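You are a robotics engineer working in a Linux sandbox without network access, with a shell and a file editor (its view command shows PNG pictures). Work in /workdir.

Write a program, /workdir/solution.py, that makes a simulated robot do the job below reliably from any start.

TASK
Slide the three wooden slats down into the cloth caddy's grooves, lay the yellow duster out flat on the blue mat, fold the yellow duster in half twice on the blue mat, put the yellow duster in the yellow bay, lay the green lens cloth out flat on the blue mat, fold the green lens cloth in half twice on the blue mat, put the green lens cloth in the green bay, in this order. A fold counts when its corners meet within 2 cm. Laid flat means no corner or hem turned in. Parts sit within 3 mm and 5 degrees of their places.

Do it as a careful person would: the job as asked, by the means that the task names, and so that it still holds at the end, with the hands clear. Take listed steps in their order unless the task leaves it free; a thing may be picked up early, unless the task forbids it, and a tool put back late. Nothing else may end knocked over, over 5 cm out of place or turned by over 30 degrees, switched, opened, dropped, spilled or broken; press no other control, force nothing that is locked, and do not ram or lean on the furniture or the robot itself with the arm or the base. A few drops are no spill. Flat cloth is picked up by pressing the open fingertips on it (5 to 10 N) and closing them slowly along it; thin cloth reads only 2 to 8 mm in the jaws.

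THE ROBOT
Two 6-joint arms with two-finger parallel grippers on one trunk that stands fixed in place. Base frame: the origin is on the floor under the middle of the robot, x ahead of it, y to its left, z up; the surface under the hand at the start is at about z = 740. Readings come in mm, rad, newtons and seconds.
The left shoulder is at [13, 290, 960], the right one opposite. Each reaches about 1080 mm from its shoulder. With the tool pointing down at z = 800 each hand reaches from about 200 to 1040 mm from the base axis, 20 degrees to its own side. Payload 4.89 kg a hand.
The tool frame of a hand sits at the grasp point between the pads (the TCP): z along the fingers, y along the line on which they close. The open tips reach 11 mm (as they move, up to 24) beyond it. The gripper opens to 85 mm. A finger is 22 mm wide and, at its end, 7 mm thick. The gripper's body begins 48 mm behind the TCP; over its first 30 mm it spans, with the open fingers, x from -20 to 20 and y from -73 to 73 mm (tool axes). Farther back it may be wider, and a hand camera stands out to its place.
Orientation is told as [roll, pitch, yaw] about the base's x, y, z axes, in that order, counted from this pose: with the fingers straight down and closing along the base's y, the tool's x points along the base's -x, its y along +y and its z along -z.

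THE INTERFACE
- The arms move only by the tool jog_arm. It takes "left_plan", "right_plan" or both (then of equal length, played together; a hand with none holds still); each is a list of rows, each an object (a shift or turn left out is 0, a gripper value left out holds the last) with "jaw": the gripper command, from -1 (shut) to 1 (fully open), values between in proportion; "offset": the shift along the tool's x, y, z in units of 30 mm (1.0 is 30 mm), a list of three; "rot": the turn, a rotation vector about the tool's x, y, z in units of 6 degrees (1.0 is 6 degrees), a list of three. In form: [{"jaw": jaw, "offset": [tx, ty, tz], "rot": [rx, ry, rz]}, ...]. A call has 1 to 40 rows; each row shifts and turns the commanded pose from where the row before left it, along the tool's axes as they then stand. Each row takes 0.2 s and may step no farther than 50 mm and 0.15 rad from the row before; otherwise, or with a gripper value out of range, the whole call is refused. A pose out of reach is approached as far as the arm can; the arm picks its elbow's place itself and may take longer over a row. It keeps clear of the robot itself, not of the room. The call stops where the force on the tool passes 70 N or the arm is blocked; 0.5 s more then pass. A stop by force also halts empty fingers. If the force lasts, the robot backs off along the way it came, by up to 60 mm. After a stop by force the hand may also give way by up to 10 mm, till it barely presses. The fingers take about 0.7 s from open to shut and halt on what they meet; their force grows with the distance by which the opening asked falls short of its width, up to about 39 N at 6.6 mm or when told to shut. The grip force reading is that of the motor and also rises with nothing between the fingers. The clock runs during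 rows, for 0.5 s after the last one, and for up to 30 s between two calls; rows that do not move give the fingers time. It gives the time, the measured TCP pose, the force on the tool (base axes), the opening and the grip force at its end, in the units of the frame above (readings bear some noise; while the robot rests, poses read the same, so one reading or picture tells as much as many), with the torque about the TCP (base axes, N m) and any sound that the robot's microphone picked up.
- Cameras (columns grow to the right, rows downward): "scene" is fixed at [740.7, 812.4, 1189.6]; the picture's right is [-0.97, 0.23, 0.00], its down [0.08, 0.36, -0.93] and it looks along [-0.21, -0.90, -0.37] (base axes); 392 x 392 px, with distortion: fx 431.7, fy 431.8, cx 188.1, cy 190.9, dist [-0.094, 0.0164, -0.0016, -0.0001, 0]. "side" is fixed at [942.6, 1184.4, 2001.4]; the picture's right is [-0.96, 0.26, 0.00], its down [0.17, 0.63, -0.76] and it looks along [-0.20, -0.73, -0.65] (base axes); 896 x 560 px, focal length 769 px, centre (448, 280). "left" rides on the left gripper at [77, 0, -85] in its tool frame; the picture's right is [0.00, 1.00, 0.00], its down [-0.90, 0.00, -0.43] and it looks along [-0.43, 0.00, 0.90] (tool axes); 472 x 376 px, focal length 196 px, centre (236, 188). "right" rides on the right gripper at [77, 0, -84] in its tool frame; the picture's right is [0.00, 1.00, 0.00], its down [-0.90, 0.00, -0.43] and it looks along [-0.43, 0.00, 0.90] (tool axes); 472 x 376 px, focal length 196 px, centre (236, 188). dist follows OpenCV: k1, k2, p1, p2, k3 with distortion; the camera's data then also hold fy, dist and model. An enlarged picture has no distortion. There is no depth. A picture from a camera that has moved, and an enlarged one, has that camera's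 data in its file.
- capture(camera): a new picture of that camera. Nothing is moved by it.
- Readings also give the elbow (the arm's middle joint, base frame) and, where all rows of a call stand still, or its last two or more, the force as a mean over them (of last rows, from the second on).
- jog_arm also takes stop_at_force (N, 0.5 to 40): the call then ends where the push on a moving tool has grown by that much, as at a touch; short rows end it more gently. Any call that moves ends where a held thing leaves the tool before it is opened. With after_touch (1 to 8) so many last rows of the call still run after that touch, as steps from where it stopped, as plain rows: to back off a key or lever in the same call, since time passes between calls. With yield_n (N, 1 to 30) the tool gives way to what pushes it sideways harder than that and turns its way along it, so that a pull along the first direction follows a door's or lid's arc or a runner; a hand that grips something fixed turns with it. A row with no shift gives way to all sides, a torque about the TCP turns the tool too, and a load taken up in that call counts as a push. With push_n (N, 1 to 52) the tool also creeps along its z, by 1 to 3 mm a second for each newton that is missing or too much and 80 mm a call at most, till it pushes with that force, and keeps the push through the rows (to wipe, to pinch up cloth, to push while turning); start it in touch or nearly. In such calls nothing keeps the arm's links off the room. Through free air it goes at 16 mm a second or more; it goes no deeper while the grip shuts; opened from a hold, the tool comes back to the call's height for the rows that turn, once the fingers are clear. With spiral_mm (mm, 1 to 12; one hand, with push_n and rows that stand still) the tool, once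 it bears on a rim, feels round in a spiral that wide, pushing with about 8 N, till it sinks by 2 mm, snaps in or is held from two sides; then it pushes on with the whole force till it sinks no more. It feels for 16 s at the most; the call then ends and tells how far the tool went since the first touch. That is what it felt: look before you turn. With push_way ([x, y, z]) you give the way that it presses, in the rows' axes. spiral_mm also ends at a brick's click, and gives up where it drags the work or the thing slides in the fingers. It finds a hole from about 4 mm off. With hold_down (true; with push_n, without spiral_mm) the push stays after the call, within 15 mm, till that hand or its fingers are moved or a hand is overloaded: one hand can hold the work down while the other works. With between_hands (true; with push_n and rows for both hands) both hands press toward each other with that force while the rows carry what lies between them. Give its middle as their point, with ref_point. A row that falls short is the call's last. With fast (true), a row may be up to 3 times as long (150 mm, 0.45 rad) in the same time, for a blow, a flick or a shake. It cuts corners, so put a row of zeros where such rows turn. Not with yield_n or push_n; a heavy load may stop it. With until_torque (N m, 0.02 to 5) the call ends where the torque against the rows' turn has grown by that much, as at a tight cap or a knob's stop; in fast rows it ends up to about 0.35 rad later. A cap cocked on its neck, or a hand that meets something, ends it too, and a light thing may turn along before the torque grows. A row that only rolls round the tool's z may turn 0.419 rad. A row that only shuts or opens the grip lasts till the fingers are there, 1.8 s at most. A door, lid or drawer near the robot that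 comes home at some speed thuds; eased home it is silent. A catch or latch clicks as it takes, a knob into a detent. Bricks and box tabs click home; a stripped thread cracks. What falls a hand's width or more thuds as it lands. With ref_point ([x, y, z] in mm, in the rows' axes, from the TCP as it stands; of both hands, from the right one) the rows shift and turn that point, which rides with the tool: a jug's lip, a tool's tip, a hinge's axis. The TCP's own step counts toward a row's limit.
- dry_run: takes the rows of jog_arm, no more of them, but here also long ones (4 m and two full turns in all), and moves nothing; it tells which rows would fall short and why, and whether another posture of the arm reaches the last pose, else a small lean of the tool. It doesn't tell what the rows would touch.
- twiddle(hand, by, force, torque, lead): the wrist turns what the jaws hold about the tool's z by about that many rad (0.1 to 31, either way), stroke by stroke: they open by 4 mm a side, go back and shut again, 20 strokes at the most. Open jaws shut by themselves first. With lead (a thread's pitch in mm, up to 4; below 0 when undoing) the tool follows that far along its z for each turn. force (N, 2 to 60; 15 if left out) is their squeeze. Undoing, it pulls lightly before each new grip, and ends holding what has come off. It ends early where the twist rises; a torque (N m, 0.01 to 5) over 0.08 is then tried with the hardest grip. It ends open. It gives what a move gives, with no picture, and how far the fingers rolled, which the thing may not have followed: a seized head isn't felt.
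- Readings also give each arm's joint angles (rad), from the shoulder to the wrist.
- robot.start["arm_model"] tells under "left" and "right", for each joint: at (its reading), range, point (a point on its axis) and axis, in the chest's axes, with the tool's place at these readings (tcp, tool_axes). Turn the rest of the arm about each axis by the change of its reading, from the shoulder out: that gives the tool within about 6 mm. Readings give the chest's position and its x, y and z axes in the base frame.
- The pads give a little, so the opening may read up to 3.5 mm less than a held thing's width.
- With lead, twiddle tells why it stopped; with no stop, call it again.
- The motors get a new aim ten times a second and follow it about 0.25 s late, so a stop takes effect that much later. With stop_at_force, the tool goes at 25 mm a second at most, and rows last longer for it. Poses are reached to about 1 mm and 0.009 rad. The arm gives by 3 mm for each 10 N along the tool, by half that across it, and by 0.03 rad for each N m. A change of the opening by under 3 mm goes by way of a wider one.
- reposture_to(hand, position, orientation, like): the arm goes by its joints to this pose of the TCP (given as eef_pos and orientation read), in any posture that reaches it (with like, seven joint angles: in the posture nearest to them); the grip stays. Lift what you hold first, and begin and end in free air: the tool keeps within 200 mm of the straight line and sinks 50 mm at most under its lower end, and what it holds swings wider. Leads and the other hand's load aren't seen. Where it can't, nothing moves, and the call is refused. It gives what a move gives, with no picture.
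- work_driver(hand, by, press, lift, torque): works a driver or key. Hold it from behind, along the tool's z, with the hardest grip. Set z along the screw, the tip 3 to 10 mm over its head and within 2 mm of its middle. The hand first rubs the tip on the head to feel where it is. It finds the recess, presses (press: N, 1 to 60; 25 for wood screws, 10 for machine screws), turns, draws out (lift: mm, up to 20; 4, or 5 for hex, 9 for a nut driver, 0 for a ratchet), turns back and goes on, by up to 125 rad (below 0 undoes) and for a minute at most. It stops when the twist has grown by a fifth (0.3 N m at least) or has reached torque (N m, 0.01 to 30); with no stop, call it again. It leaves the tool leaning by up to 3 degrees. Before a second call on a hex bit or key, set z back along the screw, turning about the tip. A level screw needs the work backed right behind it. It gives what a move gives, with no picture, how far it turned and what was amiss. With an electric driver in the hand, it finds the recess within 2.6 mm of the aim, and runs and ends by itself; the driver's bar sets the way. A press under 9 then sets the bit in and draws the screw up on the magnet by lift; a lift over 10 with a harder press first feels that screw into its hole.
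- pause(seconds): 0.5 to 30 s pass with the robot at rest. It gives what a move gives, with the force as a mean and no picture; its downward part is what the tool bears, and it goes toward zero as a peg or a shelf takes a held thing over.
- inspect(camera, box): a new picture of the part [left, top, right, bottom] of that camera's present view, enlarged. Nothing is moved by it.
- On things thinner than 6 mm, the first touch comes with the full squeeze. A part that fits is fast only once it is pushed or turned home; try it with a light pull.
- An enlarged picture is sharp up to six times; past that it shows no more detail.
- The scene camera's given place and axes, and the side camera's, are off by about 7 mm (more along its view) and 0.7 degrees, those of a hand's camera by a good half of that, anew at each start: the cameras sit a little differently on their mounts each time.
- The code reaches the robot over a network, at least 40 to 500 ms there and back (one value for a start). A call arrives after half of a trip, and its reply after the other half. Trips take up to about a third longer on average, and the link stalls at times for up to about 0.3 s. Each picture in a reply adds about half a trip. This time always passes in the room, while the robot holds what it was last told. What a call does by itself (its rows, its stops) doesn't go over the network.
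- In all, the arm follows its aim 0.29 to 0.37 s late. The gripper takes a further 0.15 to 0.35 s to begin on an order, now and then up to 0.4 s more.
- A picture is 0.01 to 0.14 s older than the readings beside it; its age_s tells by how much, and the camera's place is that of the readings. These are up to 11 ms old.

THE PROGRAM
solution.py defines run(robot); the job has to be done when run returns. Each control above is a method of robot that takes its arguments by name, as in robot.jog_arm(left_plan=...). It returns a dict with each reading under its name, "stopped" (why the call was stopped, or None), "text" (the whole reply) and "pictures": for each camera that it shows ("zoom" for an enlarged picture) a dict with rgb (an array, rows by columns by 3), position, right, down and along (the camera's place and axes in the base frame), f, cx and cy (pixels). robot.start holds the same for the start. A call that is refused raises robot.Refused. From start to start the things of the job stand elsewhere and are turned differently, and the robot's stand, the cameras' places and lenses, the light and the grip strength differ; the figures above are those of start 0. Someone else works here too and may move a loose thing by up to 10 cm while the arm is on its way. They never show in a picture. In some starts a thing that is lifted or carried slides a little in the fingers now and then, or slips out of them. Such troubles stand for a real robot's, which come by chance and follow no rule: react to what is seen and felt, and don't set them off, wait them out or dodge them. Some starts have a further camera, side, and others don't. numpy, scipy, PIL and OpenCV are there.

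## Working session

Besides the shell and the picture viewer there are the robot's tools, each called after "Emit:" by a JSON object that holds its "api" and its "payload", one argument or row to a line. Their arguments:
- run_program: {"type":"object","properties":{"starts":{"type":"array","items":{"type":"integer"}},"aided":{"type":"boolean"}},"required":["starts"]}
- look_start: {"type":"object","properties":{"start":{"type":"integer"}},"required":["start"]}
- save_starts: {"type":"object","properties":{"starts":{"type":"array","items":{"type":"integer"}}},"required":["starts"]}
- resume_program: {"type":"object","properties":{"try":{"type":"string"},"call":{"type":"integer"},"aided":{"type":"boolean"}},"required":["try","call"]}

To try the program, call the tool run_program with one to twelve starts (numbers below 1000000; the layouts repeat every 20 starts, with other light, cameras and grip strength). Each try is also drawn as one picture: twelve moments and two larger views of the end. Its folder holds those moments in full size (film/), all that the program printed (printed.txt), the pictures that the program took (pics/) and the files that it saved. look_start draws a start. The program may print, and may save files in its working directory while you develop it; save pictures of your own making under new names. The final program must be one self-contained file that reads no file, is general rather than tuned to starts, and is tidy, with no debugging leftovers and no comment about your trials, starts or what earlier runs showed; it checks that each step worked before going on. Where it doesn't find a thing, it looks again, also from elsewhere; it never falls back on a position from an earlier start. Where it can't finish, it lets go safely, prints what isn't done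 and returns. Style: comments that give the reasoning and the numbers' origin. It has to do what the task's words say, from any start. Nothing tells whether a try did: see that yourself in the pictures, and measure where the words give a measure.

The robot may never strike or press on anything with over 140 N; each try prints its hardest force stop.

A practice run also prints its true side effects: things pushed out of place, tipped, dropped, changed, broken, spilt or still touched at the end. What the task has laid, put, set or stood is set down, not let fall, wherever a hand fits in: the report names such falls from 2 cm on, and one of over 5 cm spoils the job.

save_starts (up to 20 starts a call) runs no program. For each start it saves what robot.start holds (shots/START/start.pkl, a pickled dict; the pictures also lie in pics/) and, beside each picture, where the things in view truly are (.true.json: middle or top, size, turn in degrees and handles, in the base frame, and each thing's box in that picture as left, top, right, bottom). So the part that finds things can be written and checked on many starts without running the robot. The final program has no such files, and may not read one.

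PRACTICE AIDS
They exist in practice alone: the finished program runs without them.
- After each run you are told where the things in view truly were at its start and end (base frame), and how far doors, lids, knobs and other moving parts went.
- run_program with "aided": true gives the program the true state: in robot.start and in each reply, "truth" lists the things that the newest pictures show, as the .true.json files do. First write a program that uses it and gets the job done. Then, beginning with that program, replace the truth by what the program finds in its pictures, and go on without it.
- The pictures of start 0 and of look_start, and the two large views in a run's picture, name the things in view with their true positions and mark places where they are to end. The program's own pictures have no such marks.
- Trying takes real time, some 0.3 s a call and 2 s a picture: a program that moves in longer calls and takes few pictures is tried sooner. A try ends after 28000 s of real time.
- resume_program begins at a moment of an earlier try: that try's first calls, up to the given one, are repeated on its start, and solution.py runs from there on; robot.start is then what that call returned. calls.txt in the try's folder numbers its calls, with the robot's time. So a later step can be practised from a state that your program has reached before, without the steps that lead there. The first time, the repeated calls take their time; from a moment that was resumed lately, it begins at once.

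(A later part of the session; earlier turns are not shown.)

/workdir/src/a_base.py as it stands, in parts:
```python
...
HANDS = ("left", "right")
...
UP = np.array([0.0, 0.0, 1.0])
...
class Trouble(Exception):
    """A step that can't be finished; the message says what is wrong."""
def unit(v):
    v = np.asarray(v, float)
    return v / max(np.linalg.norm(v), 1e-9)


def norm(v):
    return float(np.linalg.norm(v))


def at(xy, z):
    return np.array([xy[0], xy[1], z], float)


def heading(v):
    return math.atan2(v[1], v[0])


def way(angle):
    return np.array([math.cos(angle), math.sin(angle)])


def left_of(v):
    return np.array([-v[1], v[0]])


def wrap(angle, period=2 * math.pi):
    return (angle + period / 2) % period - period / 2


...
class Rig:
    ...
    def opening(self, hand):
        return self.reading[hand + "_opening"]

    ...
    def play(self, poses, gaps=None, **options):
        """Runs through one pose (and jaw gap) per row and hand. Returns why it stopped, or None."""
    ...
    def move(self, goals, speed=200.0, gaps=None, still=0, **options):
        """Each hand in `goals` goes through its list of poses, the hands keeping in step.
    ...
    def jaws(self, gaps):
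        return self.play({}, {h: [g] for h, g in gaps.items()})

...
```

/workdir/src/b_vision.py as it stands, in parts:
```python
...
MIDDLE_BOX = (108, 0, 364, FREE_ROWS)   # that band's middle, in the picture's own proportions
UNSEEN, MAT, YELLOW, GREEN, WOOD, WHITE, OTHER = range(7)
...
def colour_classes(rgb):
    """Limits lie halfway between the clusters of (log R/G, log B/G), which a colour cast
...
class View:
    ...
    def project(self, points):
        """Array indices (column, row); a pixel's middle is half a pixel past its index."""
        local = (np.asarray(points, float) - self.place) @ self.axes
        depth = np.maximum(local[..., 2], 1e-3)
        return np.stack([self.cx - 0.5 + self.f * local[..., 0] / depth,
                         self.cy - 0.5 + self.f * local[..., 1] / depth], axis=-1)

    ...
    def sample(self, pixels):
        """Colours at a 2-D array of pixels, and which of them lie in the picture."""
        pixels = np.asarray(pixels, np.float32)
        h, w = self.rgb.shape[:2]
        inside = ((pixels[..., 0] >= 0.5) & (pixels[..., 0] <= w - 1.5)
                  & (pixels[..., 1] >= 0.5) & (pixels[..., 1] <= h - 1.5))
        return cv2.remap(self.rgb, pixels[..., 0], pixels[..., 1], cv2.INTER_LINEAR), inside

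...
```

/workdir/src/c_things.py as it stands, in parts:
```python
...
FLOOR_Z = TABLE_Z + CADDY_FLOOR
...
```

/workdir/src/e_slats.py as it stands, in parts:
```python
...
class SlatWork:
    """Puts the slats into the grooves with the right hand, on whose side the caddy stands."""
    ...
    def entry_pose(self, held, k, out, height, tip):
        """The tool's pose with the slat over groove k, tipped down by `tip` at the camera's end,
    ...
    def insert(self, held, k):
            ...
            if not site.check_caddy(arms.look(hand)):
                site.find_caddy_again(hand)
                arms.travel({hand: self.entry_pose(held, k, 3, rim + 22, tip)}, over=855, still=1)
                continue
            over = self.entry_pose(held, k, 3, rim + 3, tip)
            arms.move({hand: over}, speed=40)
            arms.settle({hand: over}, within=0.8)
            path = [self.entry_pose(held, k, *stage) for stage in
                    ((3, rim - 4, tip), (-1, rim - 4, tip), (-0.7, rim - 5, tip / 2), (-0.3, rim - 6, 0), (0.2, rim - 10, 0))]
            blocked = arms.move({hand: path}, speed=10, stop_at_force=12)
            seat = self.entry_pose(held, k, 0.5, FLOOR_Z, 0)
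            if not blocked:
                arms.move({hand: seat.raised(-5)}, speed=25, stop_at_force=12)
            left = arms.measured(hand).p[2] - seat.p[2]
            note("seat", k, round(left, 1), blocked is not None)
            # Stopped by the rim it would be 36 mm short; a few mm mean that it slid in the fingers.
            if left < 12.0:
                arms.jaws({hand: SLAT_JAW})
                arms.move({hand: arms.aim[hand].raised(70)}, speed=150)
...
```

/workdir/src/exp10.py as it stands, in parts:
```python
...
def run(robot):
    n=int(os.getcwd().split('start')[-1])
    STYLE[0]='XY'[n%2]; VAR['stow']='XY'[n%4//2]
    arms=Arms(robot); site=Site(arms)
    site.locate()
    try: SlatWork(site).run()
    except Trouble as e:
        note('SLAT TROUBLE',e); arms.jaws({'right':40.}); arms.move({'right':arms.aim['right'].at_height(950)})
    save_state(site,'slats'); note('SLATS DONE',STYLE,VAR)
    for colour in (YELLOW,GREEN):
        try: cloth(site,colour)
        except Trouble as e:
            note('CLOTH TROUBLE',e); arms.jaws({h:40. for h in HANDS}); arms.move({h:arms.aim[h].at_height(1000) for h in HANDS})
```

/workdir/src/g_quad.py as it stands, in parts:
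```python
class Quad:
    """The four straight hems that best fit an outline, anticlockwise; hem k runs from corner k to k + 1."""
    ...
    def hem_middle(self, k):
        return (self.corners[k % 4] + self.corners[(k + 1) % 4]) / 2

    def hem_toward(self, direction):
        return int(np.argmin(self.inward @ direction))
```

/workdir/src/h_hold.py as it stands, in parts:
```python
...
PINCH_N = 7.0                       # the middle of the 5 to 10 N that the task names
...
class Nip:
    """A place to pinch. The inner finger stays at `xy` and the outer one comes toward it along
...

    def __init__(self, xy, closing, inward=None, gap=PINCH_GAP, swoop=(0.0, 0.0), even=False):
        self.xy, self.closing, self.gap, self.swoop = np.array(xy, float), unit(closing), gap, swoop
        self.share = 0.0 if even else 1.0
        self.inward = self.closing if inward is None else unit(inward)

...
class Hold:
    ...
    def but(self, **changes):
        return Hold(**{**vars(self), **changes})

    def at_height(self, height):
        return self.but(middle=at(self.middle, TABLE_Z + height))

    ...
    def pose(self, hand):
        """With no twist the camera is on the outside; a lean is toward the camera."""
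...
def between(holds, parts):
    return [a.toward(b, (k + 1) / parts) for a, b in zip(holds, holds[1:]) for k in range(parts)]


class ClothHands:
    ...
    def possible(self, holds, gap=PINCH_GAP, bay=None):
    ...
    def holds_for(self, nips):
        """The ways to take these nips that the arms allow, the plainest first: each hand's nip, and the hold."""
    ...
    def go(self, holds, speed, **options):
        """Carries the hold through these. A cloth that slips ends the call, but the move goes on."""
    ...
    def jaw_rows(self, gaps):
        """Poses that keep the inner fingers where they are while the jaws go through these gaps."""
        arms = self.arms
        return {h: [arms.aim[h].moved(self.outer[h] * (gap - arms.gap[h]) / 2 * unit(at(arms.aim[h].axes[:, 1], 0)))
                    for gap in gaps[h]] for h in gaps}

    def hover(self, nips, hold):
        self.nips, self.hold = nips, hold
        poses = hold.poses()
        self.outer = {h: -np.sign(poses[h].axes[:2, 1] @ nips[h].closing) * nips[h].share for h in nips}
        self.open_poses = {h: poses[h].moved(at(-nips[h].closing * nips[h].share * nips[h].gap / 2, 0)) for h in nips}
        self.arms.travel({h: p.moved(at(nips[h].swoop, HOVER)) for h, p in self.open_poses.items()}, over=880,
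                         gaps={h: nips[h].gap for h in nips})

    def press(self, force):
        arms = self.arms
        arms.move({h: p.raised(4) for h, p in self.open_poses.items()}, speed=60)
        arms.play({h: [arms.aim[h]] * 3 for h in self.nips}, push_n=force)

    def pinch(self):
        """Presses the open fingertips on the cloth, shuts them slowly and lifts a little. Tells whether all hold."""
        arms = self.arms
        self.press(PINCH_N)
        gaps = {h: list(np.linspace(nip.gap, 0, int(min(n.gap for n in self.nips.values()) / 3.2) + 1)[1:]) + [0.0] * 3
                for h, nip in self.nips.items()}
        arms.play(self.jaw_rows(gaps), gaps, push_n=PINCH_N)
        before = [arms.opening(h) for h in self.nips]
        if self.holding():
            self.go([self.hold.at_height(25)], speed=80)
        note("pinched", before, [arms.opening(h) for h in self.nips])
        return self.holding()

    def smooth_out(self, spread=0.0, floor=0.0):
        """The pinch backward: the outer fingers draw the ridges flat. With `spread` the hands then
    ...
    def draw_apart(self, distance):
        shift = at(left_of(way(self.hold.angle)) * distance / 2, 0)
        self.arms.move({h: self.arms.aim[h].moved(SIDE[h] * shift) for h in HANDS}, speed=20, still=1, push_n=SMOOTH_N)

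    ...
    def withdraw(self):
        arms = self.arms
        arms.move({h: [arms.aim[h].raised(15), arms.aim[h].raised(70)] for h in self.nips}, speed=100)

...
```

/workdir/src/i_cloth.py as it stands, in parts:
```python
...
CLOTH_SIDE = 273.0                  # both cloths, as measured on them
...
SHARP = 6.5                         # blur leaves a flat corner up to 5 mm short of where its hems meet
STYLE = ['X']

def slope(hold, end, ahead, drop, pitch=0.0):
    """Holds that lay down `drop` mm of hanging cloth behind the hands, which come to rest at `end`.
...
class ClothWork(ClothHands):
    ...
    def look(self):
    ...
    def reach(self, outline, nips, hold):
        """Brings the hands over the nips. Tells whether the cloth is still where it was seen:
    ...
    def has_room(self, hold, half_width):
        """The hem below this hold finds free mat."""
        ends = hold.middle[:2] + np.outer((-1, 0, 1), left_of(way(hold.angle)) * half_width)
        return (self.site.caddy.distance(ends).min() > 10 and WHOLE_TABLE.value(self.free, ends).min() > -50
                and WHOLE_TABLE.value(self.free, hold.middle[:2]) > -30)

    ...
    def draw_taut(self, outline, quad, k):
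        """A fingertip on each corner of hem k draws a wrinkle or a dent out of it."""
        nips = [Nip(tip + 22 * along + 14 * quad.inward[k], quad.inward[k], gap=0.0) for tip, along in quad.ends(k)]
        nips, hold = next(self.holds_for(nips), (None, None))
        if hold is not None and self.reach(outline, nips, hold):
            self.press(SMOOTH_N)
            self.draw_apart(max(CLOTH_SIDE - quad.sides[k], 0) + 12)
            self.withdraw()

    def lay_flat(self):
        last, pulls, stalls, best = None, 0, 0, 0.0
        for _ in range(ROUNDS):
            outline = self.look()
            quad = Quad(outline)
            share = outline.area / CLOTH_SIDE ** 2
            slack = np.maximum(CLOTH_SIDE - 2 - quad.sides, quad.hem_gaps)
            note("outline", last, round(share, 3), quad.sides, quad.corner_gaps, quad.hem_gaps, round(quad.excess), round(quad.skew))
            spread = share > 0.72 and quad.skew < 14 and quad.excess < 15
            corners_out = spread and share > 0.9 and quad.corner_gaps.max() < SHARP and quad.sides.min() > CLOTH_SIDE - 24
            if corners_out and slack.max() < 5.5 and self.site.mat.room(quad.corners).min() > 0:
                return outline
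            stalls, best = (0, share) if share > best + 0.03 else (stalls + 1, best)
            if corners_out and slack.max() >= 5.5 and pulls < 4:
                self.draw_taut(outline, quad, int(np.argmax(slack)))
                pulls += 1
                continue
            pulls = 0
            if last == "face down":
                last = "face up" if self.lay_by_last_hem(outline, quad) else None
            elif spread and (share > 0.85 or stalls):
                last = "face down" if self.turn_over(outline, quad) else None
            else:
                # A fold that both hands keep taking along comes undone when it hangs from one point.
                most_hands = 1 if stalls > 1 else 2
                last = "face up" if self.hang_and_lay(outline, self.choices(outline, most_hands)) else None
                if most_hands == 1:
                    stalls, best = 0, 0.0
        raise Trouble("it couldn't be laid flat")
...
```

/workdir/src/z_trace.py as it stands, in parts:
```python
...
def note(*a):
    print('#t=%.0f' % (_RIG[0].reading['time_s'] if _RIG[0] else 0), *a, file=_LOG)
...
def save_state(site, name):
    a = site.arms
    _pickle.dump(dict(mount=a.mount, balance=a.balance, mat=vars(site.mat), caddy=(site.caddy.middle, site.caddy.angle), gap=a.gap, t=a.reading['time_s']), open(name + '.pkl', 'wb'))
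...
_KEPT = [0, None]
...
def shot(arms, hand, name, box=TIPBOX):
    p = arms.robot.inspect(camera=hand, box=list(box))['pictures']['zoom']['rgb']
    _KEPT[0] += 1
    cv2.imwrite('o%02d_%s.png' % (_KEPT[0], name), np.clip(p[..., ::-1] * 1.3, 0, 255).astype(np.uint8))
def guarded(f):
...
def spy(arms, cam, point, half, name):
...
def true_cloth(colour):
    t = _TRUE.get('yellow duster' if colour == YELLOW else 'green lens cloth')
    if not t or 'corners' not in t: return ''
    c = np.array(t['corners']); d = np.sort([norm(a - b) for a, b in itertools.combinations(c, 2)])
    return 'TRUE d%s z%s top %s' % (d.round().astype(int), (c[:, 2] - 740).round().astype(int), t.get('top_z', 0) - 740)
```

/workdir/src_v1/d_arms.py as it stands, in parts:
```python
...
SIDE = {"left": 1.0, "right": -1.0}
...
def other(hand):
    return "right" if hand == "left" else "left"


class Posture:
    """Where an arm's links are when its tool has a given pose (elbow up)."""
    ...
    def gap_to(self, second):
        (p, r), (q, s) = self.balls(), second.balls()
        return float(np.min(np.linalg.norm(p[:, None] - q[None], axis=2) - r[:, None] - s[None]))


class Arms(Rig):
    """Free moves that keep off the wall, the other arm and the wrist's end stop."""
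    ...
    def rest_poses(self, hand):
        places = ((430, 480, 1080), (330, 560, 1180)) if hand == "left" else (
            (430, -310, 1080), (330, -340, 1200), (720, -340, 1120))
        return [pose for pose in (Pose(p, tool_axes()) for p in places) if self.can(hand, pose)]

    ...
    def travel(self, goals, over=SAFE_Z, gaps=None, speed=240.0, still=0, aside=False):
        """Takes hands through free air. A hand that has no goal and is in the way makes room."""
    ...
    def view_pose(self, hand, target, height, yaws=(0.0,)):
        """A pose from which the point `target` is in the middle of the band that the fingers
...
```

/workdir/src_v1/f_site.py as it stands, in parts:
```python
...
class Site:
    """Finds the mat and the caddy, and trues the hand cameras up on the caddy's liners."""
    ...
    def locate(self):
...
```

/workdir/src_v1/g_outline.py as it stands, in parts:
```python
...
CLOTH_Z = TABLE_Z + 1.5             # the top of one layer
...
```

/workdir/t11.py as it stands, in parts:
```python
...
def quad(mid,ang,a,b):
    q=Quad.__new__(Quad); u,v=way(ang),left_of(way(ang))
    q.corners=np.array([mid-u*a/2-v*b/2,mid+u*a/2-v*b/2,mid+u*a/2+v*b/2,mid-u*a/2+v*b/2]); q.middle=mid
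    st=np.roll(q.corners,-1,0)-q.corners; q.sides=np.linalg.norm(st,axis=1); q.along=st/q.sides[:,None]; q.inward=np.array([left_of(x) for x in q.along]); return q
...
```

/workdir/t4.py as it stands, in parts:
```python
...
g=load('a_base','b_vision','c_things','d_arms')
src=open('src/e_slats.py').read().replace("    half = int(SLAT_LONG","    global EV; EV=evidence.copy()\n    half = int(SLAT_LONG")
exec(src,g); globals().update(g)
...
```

View /workdir/v/m.png

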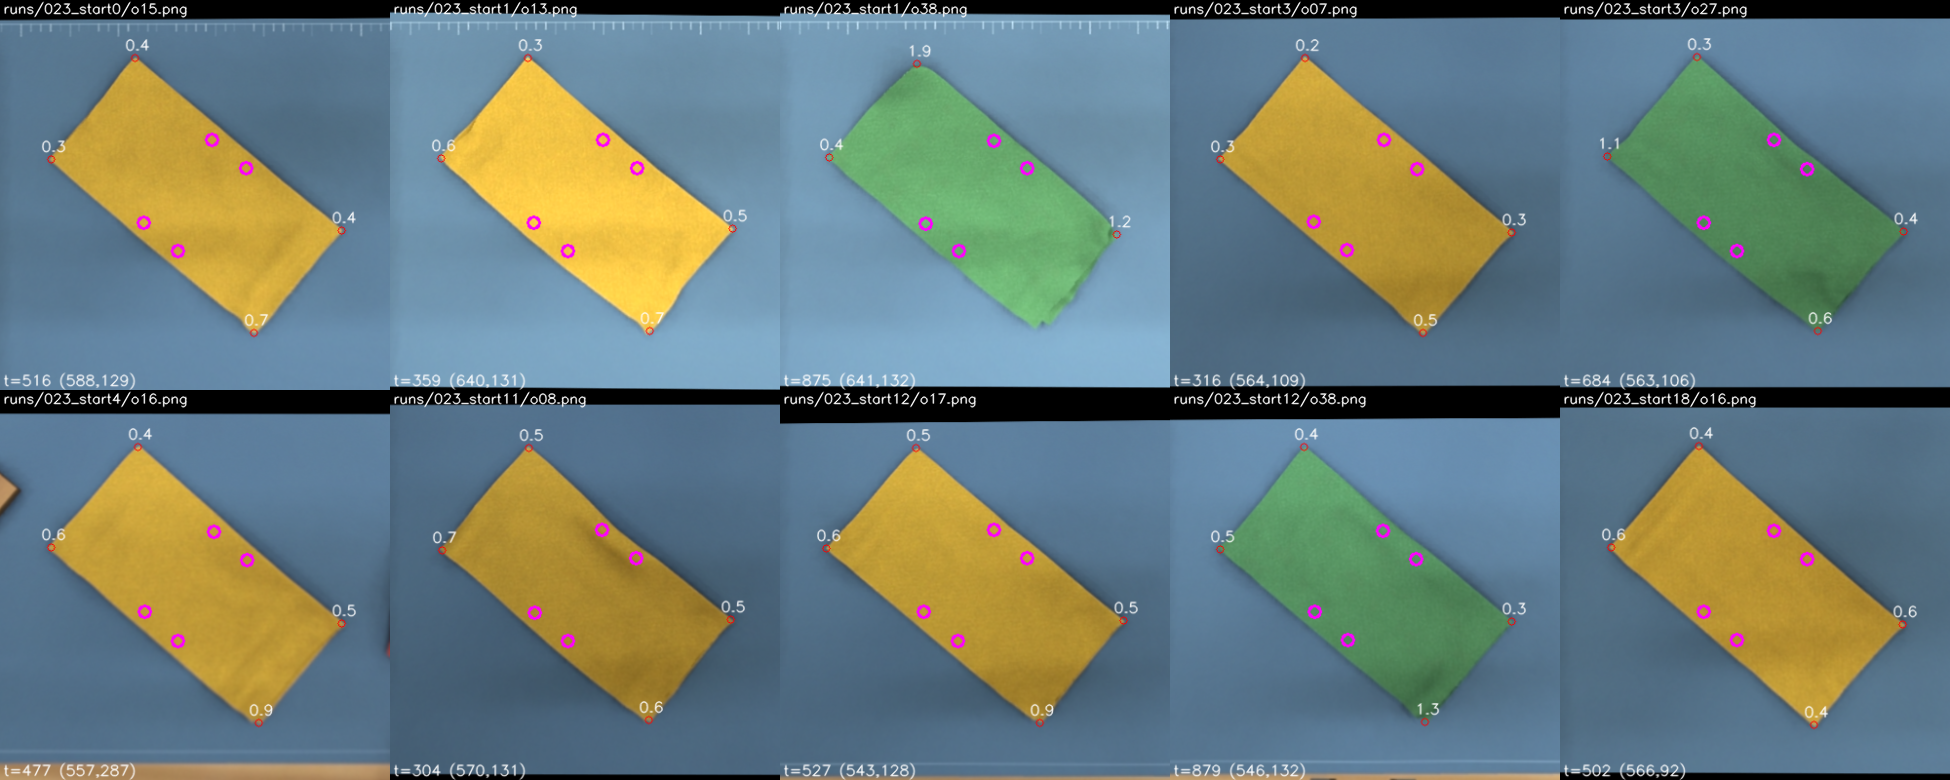

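```bash
cd /workdir && cp -r src src_v2 && python3 - <<'EOF'
import re
def sub(path, a, b, n=1):
    s=open(path).read(); assert s.count(a)>=1, (path,a); open(path,'w').write(s.replace(a,b) if n==0 else s.replace(a,b,n))
sub('src/e_slats.py', "((3, rim - 4, tip), (-1, rim - 4, tip), (-0.7, rim - 5, tip / 2), (-0.3, rim - 6, 0), (0.2, rim - 10, 0))]",
 "((3, rim - 4, tip), (-1, rim - 4, tip), (-1.7, rim - 5, tip / 2), (-2.3, rim - 6, 0), (-2.3, rim - 10, 0))]")
sub('src/e_slats.py', "seat = self.entry_pose(held, k, 0.5, FLOOR_Z, 0)", "seat = self.entry_pose(held, k, -1.8, FLOOR_Z, 0)")
sub('src/h_hold.py', "swoop=(0.0, 0.0), even=False):", "swoop=(0.0, 0.0), even=False, force=PINCH_N, rate=3.2):\n        self.force, self.rate = force, rate")
sub('src/h_hold.py', """        self.press(PINCH_N)
        gaps = {h: list(np.linspace(nip.gap, 0, int(min(n.gap for n in self.nips.values()) / 3.2) + 1)[1:]) + [0.0] * 3
                for h, nip in self.nips.items()}
        arms.play(self.jaw_rows(gaps), gaps, push_n=PINCH_N)""", """        force = max(nip.force for nip in self.nips.values())
        self.press(force)
        gaps = {h: list(np.linspace(nip.gap, 0, int(min(n.gap / n.rate for n in self.nips.values())) + 1)[1:]) + [0.0] * 3
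                for h, nip in self.nips.items()}
        arms.play(self.jaw_rows(gaps), gaps, push_n=force)""")
sub('src/i_cloth.py', "STYLE = ['X']", "STYLE = ['Y']")
sub('src/i_cloth.py', "corners_out = spread and share > 0.9 and quad.corner_gaps.max() < SHARP and", "corners_out = spread and share > 0.9 and quad.corner_gaps.max() < 8 and")
sub('src/i_cloth.py', "slack = np.maximum(CLOTH_SIDE - 2 - quad.sides, quad.hem_gaps)", "slack = np.maximum(CLOTH_SIDE - 5 - quad.sides, quad.hem_gaps)")
sub('src/i_cloth.py', "slack.max() < 5.5", "slack.max() < 7")
sub('src/i_cloth.py', "slack.max() >= 5.5 and pulls < 4:\n                self.draw_taut(outline, quad, int(np.argmax(slack)))", "slack.max() >= 7 and pulls < 2 and self.draw_taut(outline, quad, int(np.argmax(slack))):")
sub('src/i_cloth.py', """            self.draw_apart(max(CLOTH_SIDE - quad.sides[k], 0) + 12)
            self.withdraw()
""", """            self.draw_apart(max(CLOTH_SIDE - quad.sides[k], 0) + 12)
            self.withdraw()
        return hold is not None
""")
EOF
cat > src/j_fold.py <<'EOF'


# ---------------------------------------------------------------- folding and putting away

CREASE_PITCH = 0.5                  # tips the held crease forward, so that it lies down when let go


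class Folding(ClothWork):
    def crease_nips(self, quad, k, inset, gap, force, even):
        """The two ends of the line that halves hems k and k + 2."""
        a, b = quad.hem_middle(k), quad.hem_middle(k + 2)
        along = unit(b - a)
        shift = left_of(along) * gap / 2 * (not even)
        return [Nip(end + shift, left_of(along), gap=gap, even=even, force=force) for end in (a + inset * along, b - inset * along)]

    def fold_plans(self, quad, hems, angles, style):
        for k in hems:
            half = (quad.sides[k] + quad.sides[k + 2]) / 4
            drop = half - style[1] / 2
            for nips, hold in itertools.islice(self.holds_for(self.crease_nips(quad, k, *style)), 5):
                for angle, forward in itertools.product(angles, (-1, 1)):
                    ahead = forward * way(angle)
                    down = slope(hold.but(angle=angle), self.spot + ahead * (half / 2 - 8), ahead, drop, CREASE_PITCH)
                    path = [hold.at_height(drop + 30)] + down
                    if self.has_room(down[1], hold.span / 2 + style[0]) and self.possible(between([hold] + path, 2)):
                        yield nips, hold, path, ahead

    def left_lying(self, hand, edge, inward):
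        """The share of the mat just inside a lifted edge on which cloth still shows."""
        view = self.arms.look(hand, (150, 90, 322, 227))
        points = np.array([[at(edge + d * inward + s * left_of(inward), CLOTH_Z) for s in np.linspace(-8, 8, 9)]
                           for d in np.linspace(5, 14, 6)])
        rgb, seen = view.sample(view.project(points))
        label = colour_classes(rgb)
        share = float(np.mean(label == self.colour))
        keepview(view, points.reshape(-1, 3), '%s %.2f m%.2f o%.1f' % (VAR.get('tag', ''), share, np.mean(label == MAT), self.arms.opening(hand)))
        return share

    def fold(self, outline, quad, hems, angles, style):
        """Pinches the cloth along the line of the fold and lifts it: the halves hang down face to face with
        their corners together, and are laid down as one. No hem is gripped, so none gets turned in."""
        plan = next(self.fold_plans(quad, hems, angles, style), None)
        if plan is None:
            raise Trouble("the hands can't reach the line of the fold")
        nips, hold, path, ahead = plan
        note("fold", style, hold.angle, hold.twist, hold.lean, path[-1].angle, ahead)
        if not self.reach(outline, nips, hold):
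            return
        if not self.pinch():
            return self.smooth_out()
        if quad.sides.min() < 200:
            self.go([hold.at_height(50)], speed=80)
            line = left_of(way(hold.angle))
            shares = [self.left_lying(h, hold.middle[:2] + SIDE[h] * line * (hold.span / 2 + style[0]), -SIDE[h] * line) for h in HANDS]
            note("lying", style, shares)
            if max(shares) > 0.5:
                return self.smooth_out()
        self.go(path[:2], speed=110)
        self.go(path[2:], speed=100)
        self.near, self.ahead = self.spot, ahead
        self.arms.jaws({h: 14.0 for h in nips})
        self.go([self.hold.at_height(20), self.hold.at_height(60).but(pitch=0.0)], speed=70)

    def stow_plans(self, quad, inset, pitch):
        """By the middle of the last crease, and over the bay toward one of the caddy's long walls,
        which are lower than the slats."""
        caddy = self.site.caddy
        bay = caddy.bay(self.colour)
        k = quad.hem_toward(self.ahead)
        nip = Nip(quad.hem_middle(k) + inset * quad.inward[k], quad.inward[k], gap=inset + 8, force=10.0)
        length = (quad.sides[k - 1] + quad.sides[k - 3]) / 2
        drop = length - max(inset - 8, 22)
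        for nips, hold in itertools.islice(self.holds_for([nip]), 12):
            for ahead, whole_turns, lean in itertools.product((caddy.across, -caddy.across), (0, 1, -1), (0.0, 0.1, -0.1)):
                angle = hold.angle + wrap(heading(-ahead) - hold.angle) + 2 * math.pi * whole_turns
                turned = hold.but(angle=angle, lean=dict.fromkeys(nips, lean))
                path = [hold.at_height(drop + 80)] + [turned.but(middle=at(bay + ahead * forth, FLOOR_Z + height)) for forth, height in (
                    (-45, drop + 75), (-50, drop + 20), (-length / 2, drop + 8), (-length / 2 + 35, drop - 20), (length / 2 - inset, 10))]
                path[-1] = path[-1].but(pitch=1.5 * pitch)
                if self.possible(between([hold] + path, 3), gap=18, bay=bay):
                    yield nips, hold.but(pitch=pitch), path, ahead

    def stow(self, outline, quad, inset, pitch):
        plan = next(self.stow_plans(quad, inset, pitch), None)
        if plan is None:
            raise Trouble("no hand reaches both it and its bay")
        nips, hold, path, ahead = plan
        note("stow", inset, pitch, hold.angle, hold.twist, hold.lean, path[-1].angle, path[-1].lean)
        if not self.reach(outline, nips, hold):
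            return False
        if not self.pinch():
            self.smooth_out()
            return False
        hand = next(iter(nips))
        shot(self.arms, hand, 'grip', (150, 150, 322, 290))
        idle = other(hand)
        self.arms.travel({idle: max(self.arms.rest_poses(idle), key=lambda pose: Posture(idle, pose).gap_to(Posture(hand, path[-1].pose(hand))))})
        self.go(path[:2], speed=130)
        spy(self.arms, 'scene', path[1].middle - UP * 70, 130, 'carry')
        self.go(path[2:], speed=80)
        self.arms.jaws({hand: 18.0})
        self.go([self.hold.but(middle=self.hold.middle + at(ahead * forth, up)) for forth, up in ((6, 4), (inset - 12, 18), (inset - 12, 70))], speed=60)
        return True
EOF
cat >> src/z_trace.py <<'EOF'
import os
VAR={}
def qn(name,o):
    q=Quad(o); note(name,round(o.area/CLOTH_SIDE**2,3),q.sides,q.corner_gaps,q.hem_gaps,round(q.excess),round(q.skew)); return q
def keepview(view, points, text, name='v'):
    im = np.ascontiguousarray(np.clip(view.rgb * 1.3, 0, 255).astype(np.uint8)[..., ::-1])
    for p in view.project(points): cv2.circle(im, (int(p[0]), int(p[1])), 1, (255, 0, 255), -1)
    cv2.putText(im, text, (3, im.shape[0] - 8), cv2.FONT_HERSHEY_SIMPLEX, 0.8, (255, 255, 255), 2, cv2.LINE_AA)
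    _KEPT[0] += 1
    cv2.imwrite('o%02d_%s.png' % (_KEPT[0], name), im)
def start_number():
    return int(os.getcwd().split('start')[-1])
def slats_first(robot):
    arms=Arms(robot); site=Site(arms)
    site.locate()
    try: SlatWork(site).run()
    except Trouble as e:
        note('SLAT TROUBLE',e); arms.jaws({'right':40.}); arms.move({'right':arms.aim['right'].at_height(950)})
    save_state(site,'slats'); note('SLATS DONE')
    return site
EOF
cat > src/exp12.py <<'EOF'
ROUNDS=3
TR=[('Y',22,38,7,False,0,3.2),('Y',22,38,10,True,0,3.2),('Y',22,70,10,True,0,3.2),('Y',25,38,10,True,0.17,3.2),
    ('Y',4,38,10,True,0,3.2),('X',25,35,10,False,-0.06,3.2),('Y',22,38,10,True,0,12),('Y',22,38,20,True,0,3.2),('Y',22,38,5,True,0,1.6)]
def trial(w,i,s):
    kind,inset,gap,force,even,tilt,rate=TR[i]
    o=w.look(); q=qn('before',o)
    k=q.hem_toward(-w.ahead); inward,along=q.inward[k],q.along[k]
    target=q.hem_middle(k)+s*along
    near=o.rim[np.linalg.norm(o.rim-target,axis=1)<22]
    edge=target+inward*(np.median((near-target)@inward) if len(near) else 0)
    if kind=='X': nip=Nip(edge+inset*inward,inward,gap=gap,force=force,rate=rate)
    else: nip=Nip(edge+inset*inward+along*gap/2*(not even),along,inward,gap=gap,even=even,force=force,rate=rate)
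    cands=[(n,h) for n,h in itertools.islice(w.holds_for([nip]),30) if all(l==0 for l in h.lean.values())]
    if kind=='Y': cands=[(n,h) for n,h in cands if h.pose(next(iter(n))).axes[:2,0]@inward<0] or cands
    nips,hold=cands[0]; h=next(iter(nips))
    hold=hold.but(pitch=tilt) if kind=='X' else hold.but(lean={h:tilt})
    w.hover(nips,hold)
    ok=w.pinch()
    w.go([hold.at_height(50)],speed=80)
    VAR['tag']='T%d'%i
    note('TRIAL',i,s,ok,round(w.left_lying(h,edge,inward),2),w.arms.opening(h))
    w.smooth_out()
@guarded
def run(robot):
    n=start_number()
    arms=Arms(robot); site=Site(arms)
    site.locate()
    w=Folding(site,YELLOW)
    try: o=w.lay_flat(); note('FLAT')
    except Trouble as e:
        note('TROUBLE',e); o=w.look()
    q=Quad(o)
    for _ in range(2):
        if q.sides.min()<190 and q.sides.max()>230 and _: break
        hems=sorted((0,1),key=lambda k:-abs(q.along[k]@w.ahead))
        plan=next(w.fold_plans(q,hems,(0.0,-0.4,0.4),(13,38,7,False)),None)
        nips,hold,path,ahead=plan
        w.hover(nips,hold)
        if w.pinch():
            w.go(path[:2],speed=110); w.go(path[2:],speed=100); w.near,w.ahead=w.spot,ahead
            arms.jaws({h:14.0 for h in nips}); w.go([w.hold.at_height(20),w.hold.at_height(60).but(pitch=0.0)],speed=70)
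            break
        w.smooth_out(); o=w.look(); q=Quad(o)
    for j in range(9):
        trial(w,(j+n)%9 if n%2 else (n-j)%9,(0,60,-60)[j%3])
EOF
cat > src/exp13.py <<'EOF'
ROUNDS=6
STYLES=[(25,38,10,True),(25,60,10,True),(20,38,10,False)]
def cloth(site,colour,n):
    w=Folding(site,colour); arms=site.arms
    try: o=w.lay_flat(); note('FLAT')
    except Trouble as e:
        note('TROUBLE',e); o=w.look()
    q=Quad(o)
    if w.ahead is None: w.ahead=np.array([-1.,0])
    for _ in range(3):
        if q.sides.min()<200: break
        hems=sorted((0,1),key=lambda k:-abs(q.along[k]@w.ahead))
        w.fold(o,q,hems,(-0.7,-0.45,0.7,0.0),(13,38,7,False)); o=w.look(); q=qn('fold1',o)
    for j in range(4):
        if q.sides.max()<200: break
        w.fold(o,q,[int(np.argmax(q.sides[:2]))],(0.0,-0.4,0.4,-0.8,0.8),STYLES[(n+j)%3]); o=w.look(); q=qn('fold2',o)
    if q.sides.max()>200: return
    spy(arms,'scene',at(o.middle,745),110,'packet')
    for _ in range(3):
        if w.stow(o,q,(34,44)[n%2],-0.12): break
        o=w.look(); q=qn('again',o)
    bay=at(site.caddy.bay(colour),FLOOR_Z)
    arms.travel({'right':arms.view_pose('right',bay,300)},still=1,aside=True)
    shot(arms,'right','bay',MIDDLE_BOX)
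    spy(arms,'scene',bay,130,'bay'); note('INBAY',true_cloth(colour))
@guarded
def run(robot):
    cloth(slats_first(robot),YELLOW,start_number())
EOF
./mk.sh exp12
```

```text
(no output)
```

Emit:
{"api": "run_program", "payload": {
  "starts": [0,1,3,5,6,7,9,11,13,15,16,17],
  "aided": true
}}

```text
start 0: the program ran to its end; ended at 491 s after 202 calls; force stops 0; side effects: none; picture: runs/024_start0/film.png
truly, at the start (base frame, mm): cloth caddy middle [635.0, -200.0, 760.0], turned -90.0 degrees; caddy slat middle [497.0, 8.0, 763.0], turned -134.0 degrees; caddy slat middle [701.0, 105.0, 763.0], turned 88.0 degrees; caddy slat middle [633.0, 29.0, 763.0], turned 88.0 degrees; yellow duster middle [554.0, 263.0, 754.0]; blue mat top [670.0, 100.0, 740.0], turned 90.0 degrees; yellow bay top [541.0, -200.0, 744.0], turned 0.0 degrees; green lens cloth middle [592.0, -436.0, 756.0]; green bay top [729.0, -200.0, 744.0], turned 0.0 degrees
truly, at the end (base frame, mm): cloth caddy middle [635.0, -200.0, 760.0], turned -90.0 degrees; caddy slat middle [497.0, 8.0, 763.0], turned -134.0 degrees; caddy slat middle [701.0, 105.0, 763.0], turned 88.0 degrees; caddy slat middle [633.0, 29.0, 763.0], turned 88.0 degrees; yellow duster middle [619.0, 356.0, 745.0]; blue mat top [670.0, 100.0, 740.0], turned 90.0 degrees; yellow bay top [541.0, -200.0, 744.0], turned 0.0 degrees; green lens cloth middle [592.0, -436.0, 756.0]; green bay top [729.0, -200.0, 744.0], turned 0.0 degrees; red t-shirt middle [756.0, 582.0, 774.0]

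start 1: the program ran to its end; ended at 515 s after 205 calls; force stops 0; side effects: none; picture: runs/024_start1/film.png
truly, at the start (base frame, mm): cloth caddy middle [675.0, -200.0, 760.0], turned -91.0 degrees; caddy slat middle [531.0, 82.0, 763.0], turned -120.0 degrees; caddy slat middle [659.0, 37.0, 763.0], turned -116.0 degrees; caddy slat middle [820.0, 39.0, 763.0], turned -131.0 degrees; yellow duster middle [605.0, 215.0, 756.0]; blue mat top [720.0, 50.0, 740.0], turned 90.0 degrees; yellow bay top [581.0, -199.0, 744.0], turned -1.0 degrees; green lens cloth middle [642.0, -486.0, 756.0]; green bay top [769.0, -201.0, 744.0], turned -1.0 degrees
truly, at the end (base frame, mm): cloth caddy middle [675.0, -200.0, 760.0], turned -91.0 degrees; caddy slat middle [564.0, 80.0, 746.0], turned -97.0 degrees; caddy slat middle [660.0, 37.0, 763.0], turned -116.0 degrees; caddy slat middle [820.0, 39.0, 763.0], turned -131.0 degrees; yellow duster middle [608.0, 252.0, 747.0]; blue mat top [720.0, 50.0, 740.0], turned 90.0 degrees; yellow bay top [581.0, -199.0, 744.0], turned -1.0 degrees; green lens cloth middle [642.0, -486.0, 756.0]; green bay top [769.0, -201.0, 744.0], turned -1.0 degrees; red t-shirt middle [808.0, 530.0, 772.0]

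start 3: the program ran to its end; ended at 472 s after 188 calls; force stops 1, the hardest at 70 N; side effects: none; picture: runs/024_start3/film.png
truly, at the start (base frame, mm): cloth caddy middle [460.0, -223.0, 760.0], turned -89.0 degrees; caddy slat middle [342.0, 32.0, 763.0], turned 82.0 degrees; caddy slat middle [452.0, 9.0, 763.0], turned -101.0 degrees; caddy slat middle [613.0, -10.0, 763.0], turned -82.0 degrees; yellow duster middle [404.0, 213.0, 754.0]; blue mat top [520.0, 50.0, 740.0], turned 90.0 degrees; yellow bay top [366.0, -225.0, 744.0], turned 1.0 degrees; green lens cloth middle [442.0, -487.0, 756.0]; green bay top [554.0, -222.0, 744.0], turned 1.0 degrees
truly, at the end (base frame, mm): cloth caddy middle [460.0, -223.0, 760.0], turned -89.0 degrees; caddy slat middle [342.0, 32.0, 763.0], turned 82.0 degrees; caddy slat middle [452.0, 9.0, 763.0], turned -101.0 degrees; caddy slat middle [613.0, -10.0, 763.0], turned -82.0 degrees; yellow duster middle [461.0, 268.0, 746.0]; blue mat top [520.0, 50.0, 740.0], turned 90.0 degrees; yellow bay top [366.0, -225.0, 744.0], turned 1.0 degrees; green lens cloth middle [442.0, -487.0, 756.0]; green bay top [554.0, -222.0, 744.0], turned 1.0 degrees; red t-shirt middle [606.0, 531.0, 774.0]

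start 5: the program ran to its end; ended at 451 s after 205 calls; force stops 0; side effects: none; picture: runs/024_start5/film.png
truly, at the start (base frame, mm): cloth caddy middle [421.0, -184.0, 760.0], turned -91.0 degrees; caddy slat middle [308.0, 53.0, 763.0], turned 140.0 degrees; caddy slat middle [407.0, 28.0, 763.0], turned -91.0 degrees; caddy slat middle [490.0, 63.0, 763.0], turned 104.0 degrees; yellow duster middle [354.0, 263.0, 754.0]; blue mat top [470.0, 100.0, 740.0], turned 90.0 degrees; yellow bay top [327.0, -182.0, 744.0], turned -1.0 degrees; green lens cloth middle [392.0, -437.0, 756.0]; green bay top [515.0, -186.0, 744.0], turned -1.0 degrees
truly, at the end (base frame, mm): cloth caddy middle [421.0, -184.0, 760.0], turned -91.0 degrees; caddy slat middle [308.0, 53.0, 763.0], turned 140.0 degrees; caddy slat middle [407.0, 28.0, 763.0], turned -91.0 degrees; caddy slat middle [490.0, 63.0, 763.0], turned 104.0 degrees; yellow duster middle [608.0, 289.0, 746.0]; blue mat top [470.0, 100.0, 740.0], turned 90.0 degrees; yellow bay top [327.0, -182.0, 744.0], turned -1.0 degrees; green lens cloth middle [392.0, -437.0, 756.0]; green bay top [515.0, -186.0, 744.0], turned -1.0 degrees; red t-shirt middle [556.0, 581.0, 774.0]; orange t-shirt middle [773.0, 592.0, 771.0]

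start 6: the program ran to its end; ended at 270 s after 108 calls; force stops 0; side effects: none; picture: runs/024_start6/film.png
truly, at the start (base frame, mm): cloth caddy middle [435.0, -200.0, 760.0], turned -90.0 degrees; caddy slat middle [283.0, -9.0, 763.0], turned -131.0 degrees; caddy slat middle [584.0, 99.0, 763.0], turned 97.0 degrees; caddy slat middle [431.0, 5.0, 763.0], turned 73.0 degrees; yellow duster middle [354.0, 263.0, 754.0]; blue mat top [470.0, 100.0, 740.0], turned 90.0 degrees; yellow bay top [341.0, -200.0, 744.0], turned 0.0 degrees; green lens cloth middle [392.0, -437.0, 756.0]; green bay top [529.0, -200.0, 744.0], turned 0.0 degrees
truly, at the end (base frame, mm): cloth caddy middle [435.0, -200.0, 760.0], turned -90.0 degrees; caddy slat middle [283.0, -9.0, 763.0], turned -131.0 degrees; caddy slat middle [584.0, 99.0, 763.0], turned 97.0 degrees; caddy slat middle [431.0, 5.0, 763.0], turned 73.0 degrees; yellow duster middle [374.0, 305.0, 743.0]; blue mat top [470.0, 100.0, 740.0], turned 90.0 degrees; yellow bay top [341.0, -200.0, 744.0], turned 0.0 degrees; green lens cloth middle [392.0, -437.0, 756.0]; green bay top [529.0, -200.0, 744.0], turned 0.0 degrees; red t-shirt middle [556.0, 581.0, 774.0]
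EXC Trouble('a free move was stopped: a pose was out of reach')

start 7: the program ran to its end; ended at 438 s after 205 calls; force stops 0; side effects: none; picture: runs/024_start7/film.png
truly, at the start (base frame, mm): cloth caddy middle [532.0, -201.0, 760.0], turned -90.0 degrees; caddy slat middle [404.0, 54.0, 763.0], turned 107.0 degrees; caddy slat middle [494.0, 43.0, 763.0], turned -80.0 degrees; caddy slat middle [652.0, 94.0, 763.0], turned 3.0 degrees; yellow duster middle [454.0, 263.0, 754.0]; blue mat top [570.0, 100.0, 740.0], turned 90.0 degrees; yellow bay top [438.0, -202.0, 744.0], turned 0.0 degrees; green lens cloth middle [492.0, -437.0, 756.0]; green bay top [626.0, -200.0, 744.0], turned 0.0 degrees
truly, at the end (base frame, mm): cloth caddy middle [532.0, -201.0, 760.0], turned -90.0 degrees; caddy slat middle [404.0, 54.0, 763.0], turned 107.0 degrees; caddy slat middle [494.0, 43.0, 763.0], turned -80.0 degrees; caddy slat middle [652.0, 94.0, 763.0], turned 3.0 degrees; yellow duster middle [617.0, 262.0, 747.0]; blue mat top [570.0, 100.0, 740.0], turned 90.0 degrees; yellow bay top [438.0, -202.0, 744.0], turned 0.0 degrees; green lens cloth middle [492.0, -437.0, 756.0]; green bay top [626.0, -200.0, 744.0], turned 0.0 degrees; red t-shirt middle [656.0, 582.0, 774.0]

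start 9: the program ran to its end; ended at 452 s after 194 calls; force stops 1, the hardest at 70 N; side effects: none; picture: runs/024_start9/film.png
truly, at the start (base frame, mm): cloth caddy middle [527.0, -196.0, 760.0], turned -90.0 degrees; caddy slat middle [347.0, 124.0, 763.0], turned -84.0 degrees; caddy slat middle [638.0, 68.0, 763.0], turned -69.0 degrees; caddy slat middle [440.0, 93.0, 763.0], turned -120.0 degrees; yellow duster middle [454.0, 263.0, 754.0]; blue mat top [570.0, 100.0, 740.0], turned 90.0 degrees; yellow bay top [433.0, -195.0, 744.0], turned 0.0 degrees; green lens cloth middle [492.0, -437.0, 756.0]; green bay top [621.0, -196.0, 744.0], turned 0.0 degrees
truly, at the end (base frame, mm): cloth caddy middle [527.0, -196.0, 760.0], turned -90.0 degrees; caddy slat middle [346.0, 124.0, 763.0], turned -85.0 degrees; caddy slat middle [638.0, 68.0, 763.0], turned -69.0 degrees; caddy slat middle [424.0, 108.0, 746.0], turned -120.0 degrees; yellow duster middle [428.0, 372.0, 745.0]; blue mat top [570.0, 100.0, 740.0], turned 90.0 degrees; yellow bay top [433.0, -195.0, 744.0], turned 0.0 degrees; green lens cloth middle [492.0, -437.0, 756.0]; green bay top [621.0, -196.0, 744.0], turned 0.0 degrees; red t-shirt middle [656.0, 581.0, 774.0]

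start 11: the program ran to its end; ended at 480 s after 201 calls; force stops 0; side effects: none; picture: runs/024_start11/film.png
truly, at the start (base frame, mm): cloth caddy middle [485.0, -200.0, 760.0], turned -90.0 degrees; caddy slat middle [332.0, 123.0, 763.0], turned -132.0 degrees; caddy slat middle [459.0, 46.0, 763.0], turned -90.0 degrees; caddy slat middle [548.0, 18.0, 763.0], turned -54.0 degrees; yellow duster middle [407.0, 263.0, 756.0]; blue mat top [520.0, 100.0, 740.0], turned 90.0 degrees; yellow bay top [391.0, -200.0, 744.0], turned 0.0 degrees; green lens cloth middle [442.0, -437.0, 756.0]; green bay top [579.0, -200.0, 744.0], turned 0.0 degrees
truly, at the end (base frame, mm): cloth caddy middle [485.0, -200.0, 760.0], turned -90.0 degrees; caddy slat middle [332.0, 123.0, 763.0], turned -132.0 degrees; caddy slat middle [459.0, 46.0, 763.0], turned -90.0 degrees; caddy slat middle [548.0, 18.0, 763.0], turned -54.0 degrees; yellow duster middle [645.0, 291.0, 747.0]; blue mat top [520.0, 100.0, 740.0], turned 90.0 degrees; yellow bay top [391.0, -200.0, 744.0], turned 0.0 degrees; green lens cloth middle [442.0, -437.0, 756.0]; green bay top [579.0, -200.0, 744.0], turned 0.0 degrees; red t-shirt middle [606.0, 581.0, 774.0]

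start 13: the program ran to its end; ended at 430 s after 195 calls; force stops 0; side effects: none; picture: runs/024_start13/film.png
truly, at the start (base frame, mm): cloth caddy middle [635.0, -200.0, 760.0], turned -90.0 degrees; caddy slat middle [465.0, 28.0, 763.0], turned -93.0 degrees; caddy slat middle [629.0, 1.0, 763.0], turned -83.0 degrees; caddy slat middle [535.0, 79.0, 763.0], turned -100.0 degrees; yellow duster middle [555.0, 265.0, 755.0]; blue mat top [670.0, 100.0, 740.0], turned 90.0 degrees; yellow bay top [541.0, -200.0, 744.0], turned 0.0 degrees; green lens cloth middle [592.0, -436.0, 756.0]; green bay top [729.0, -200.0, 744.0], turned 0.0 degrees
truly, at the end (base frame, mm): cloth caddy middle [635.0, -200.0, 760.0], turned -90.0 degrees; caddy slat middle [465.0, 28.0, 763.0], turned -93.0 degrees; caddy slat middle [629.0, 1.0, 763.0], turned -83.0 degrees; caddy slat middle [535.0, 79.0, 763.0], turned -100.0 degrees; yellow duster middle [758.0, 288.0, 746.0]; blue mat top [670.0, 100.0, 740.0], turned 90.0 degrees; yellow bay top [541.0, -200.0, 744.0], turned 0.0 degrees; green lens cloth middle [592.0, -436.0, 756.0]; green bay top [729.0, -200.0, 744.0], turned 0.0 degrees; red t-shirt middle [756.0, 582.0, 774.0]; orange t-shirt middle [973.0, 593.0, 771.0]

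start 15: the program ran to its end; ended at 495 s after 200 calls; force stops 0; side effects: none; picture: runs/024_start15/film.png
truly, at the start (base frame, mm): cloth caddy middle [635.0, -200.0, 760.0], turned -90.0 degrees; caddy slat middle [742.0, 47.0, 763.0], turned 98.0 degrees; caddy slat middle [484.0, 100.0, 763.0], turned 109.0 degrees; caddy slat middle [630.0, 61.0, 763.0], turned -84.0 degrees; yellow duster middle [554.0, 263.0, 754.0]; blue mat top [670.0, 100.0, 740.0], turned 90.0 degrees; yellow bay top [541.0, -200.0, 744.0], turned 0.0 degrees; green lens cloth middle [592.0, -436.0, 756.0]; green bay top [729.0, -200.0, 744.0], turned 0.0 degrees
truly, at the end (base frame, mm): cloth caddy middle [635.0, -200.0, 760.0], turned -90.0 degrees; caddy slat middle [742.0, 47.0, 763.0], turned 98.0 degrees; caddy slat middle [484.0, 100.0, 763.0], turned 109.0 degrees; caddy slat middle [630.0, 61.0, 763.0], turned -84.0 degrees; yellow duster middle [611.0, 303.0, 747.0]; blue mat top [670.0, 100.0, 740.0], turned 90.0 degrees; yellow bay top [541.0, -200.0, 744.0], turned 0.0 degrees; green lens cloth middle [592.0, -436.0, 756.0]; green bay top [729.0, -200.0, 744.0], turned 0.0 degrees; red t-shirt middle [756.0, 582.0, 774.0]

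start 16: the program ran to its end; ended at 406 s after 204 calls; force stops 0; side effects: none; picture: runs/024_start16/film.png
truly, at the start (base frame, mm): cloth caddy middle [648.0, -171.0, 760.0], turned -90.0 degrees; caddy slat middle [546.0, 68.0, 763.0], turned -102.0 degrees; caddy slat middle [785.0, -13.0, 763.0], turned 172.0 degrees; caddy slat middle [697.0, 108.0, 763.0], turned 52.0 degrees; yellow duster middle [554.0, 263.0, 754.0]; blue mat top [670.0, 100.0, 740.0], turned 90.0 degrees; yellow bay top [554.0, -172.0, 744.0], turned 0.0 degrees; green lens cloth middle [592.0, -437.0, 756.0]; green bay top [742.0, -171.0, 744.0], turned 0.0 degrees
truly, at the end (base frame, mm): cloth caddy middle [648.0, -171.0, 760.0], turned -90.0 degrees; caddy slat middle [546.0, 67.0, 763.0], turned -102.0 degrees; caddy slat middle [785.0, -13.0, 763.0], turned 172.0 degrees; caddy slat middle [697.0, 108.0, 763.0], turned 52.0 degrees; yellow duster middle [608.0, 333.0, 746.0]; blue mat top [670.0, 100.0, 740.0], turned 90.0 degrees; yellow bay top [554.0, -172.0, 744.0], turned 0.0 degrees; green lens cloth middle [592.0, -437.0, 756.0]; green bay top [742.0, -171.0, 744.0], turned 0.0 degrees; red t-shirt middle [756.0, 581.0, 774.0]

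start 17: the program ran to its end; ended at 446 s after 199 calls; force stops 0; side effects: none; picture: runs/024_start17/film.png
truly, at the start (base frame, mm): cloth caddy middle [452.0, -163.0, 760.0], turned -89.0 degrees; caddy slat middle [340.0, 86.0, 763.0], turned -90.0 degrees; caddy slat middle [421.0, 128.0, 763.0], turned 117.0 degrees; caddy slat middle [571.0, 24.0, 763.0], turned -26.0 degrees; yellow duster middle [355.0, 267.0, 759.0]; blue mat top [470.0, 100.0, 740.0], turned 90.0 degrees; yellow bay top [358.0, -165.0, 744.0], turned 1.0 degrees; green lens cloth middle [392.0, -437.0, 756.0]; green bay top [546.0, -161.0, 744.0], turned 1.0 degrees
truly, at the end (base frame, mm): cloth caddy middle [452.0, -163.0, 760.0], turned -89.0 degrees; caddy slat middle [355.0, 75.0, 746.0], turned -68.0 degrees; caddy slat middle [434.0, 138.0, 746.0], turned 113.0 degrees; caddy slat middle [573.0, 23.0, 763.0], turned -26.0 degrees; yellow duster middle [618.0, 332.0, 746.0]; blue mat top [470.0, 100.0, 740.0], turned 90.0 degrees; yellow bay top [358.0, -165.0, 744.0], turned 1.0 degrees; green lens cloth middle [392.0, -437.0, 756.0]; green bay top [546.0, -161.0, 744.0], turned 1.0 degrees
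```

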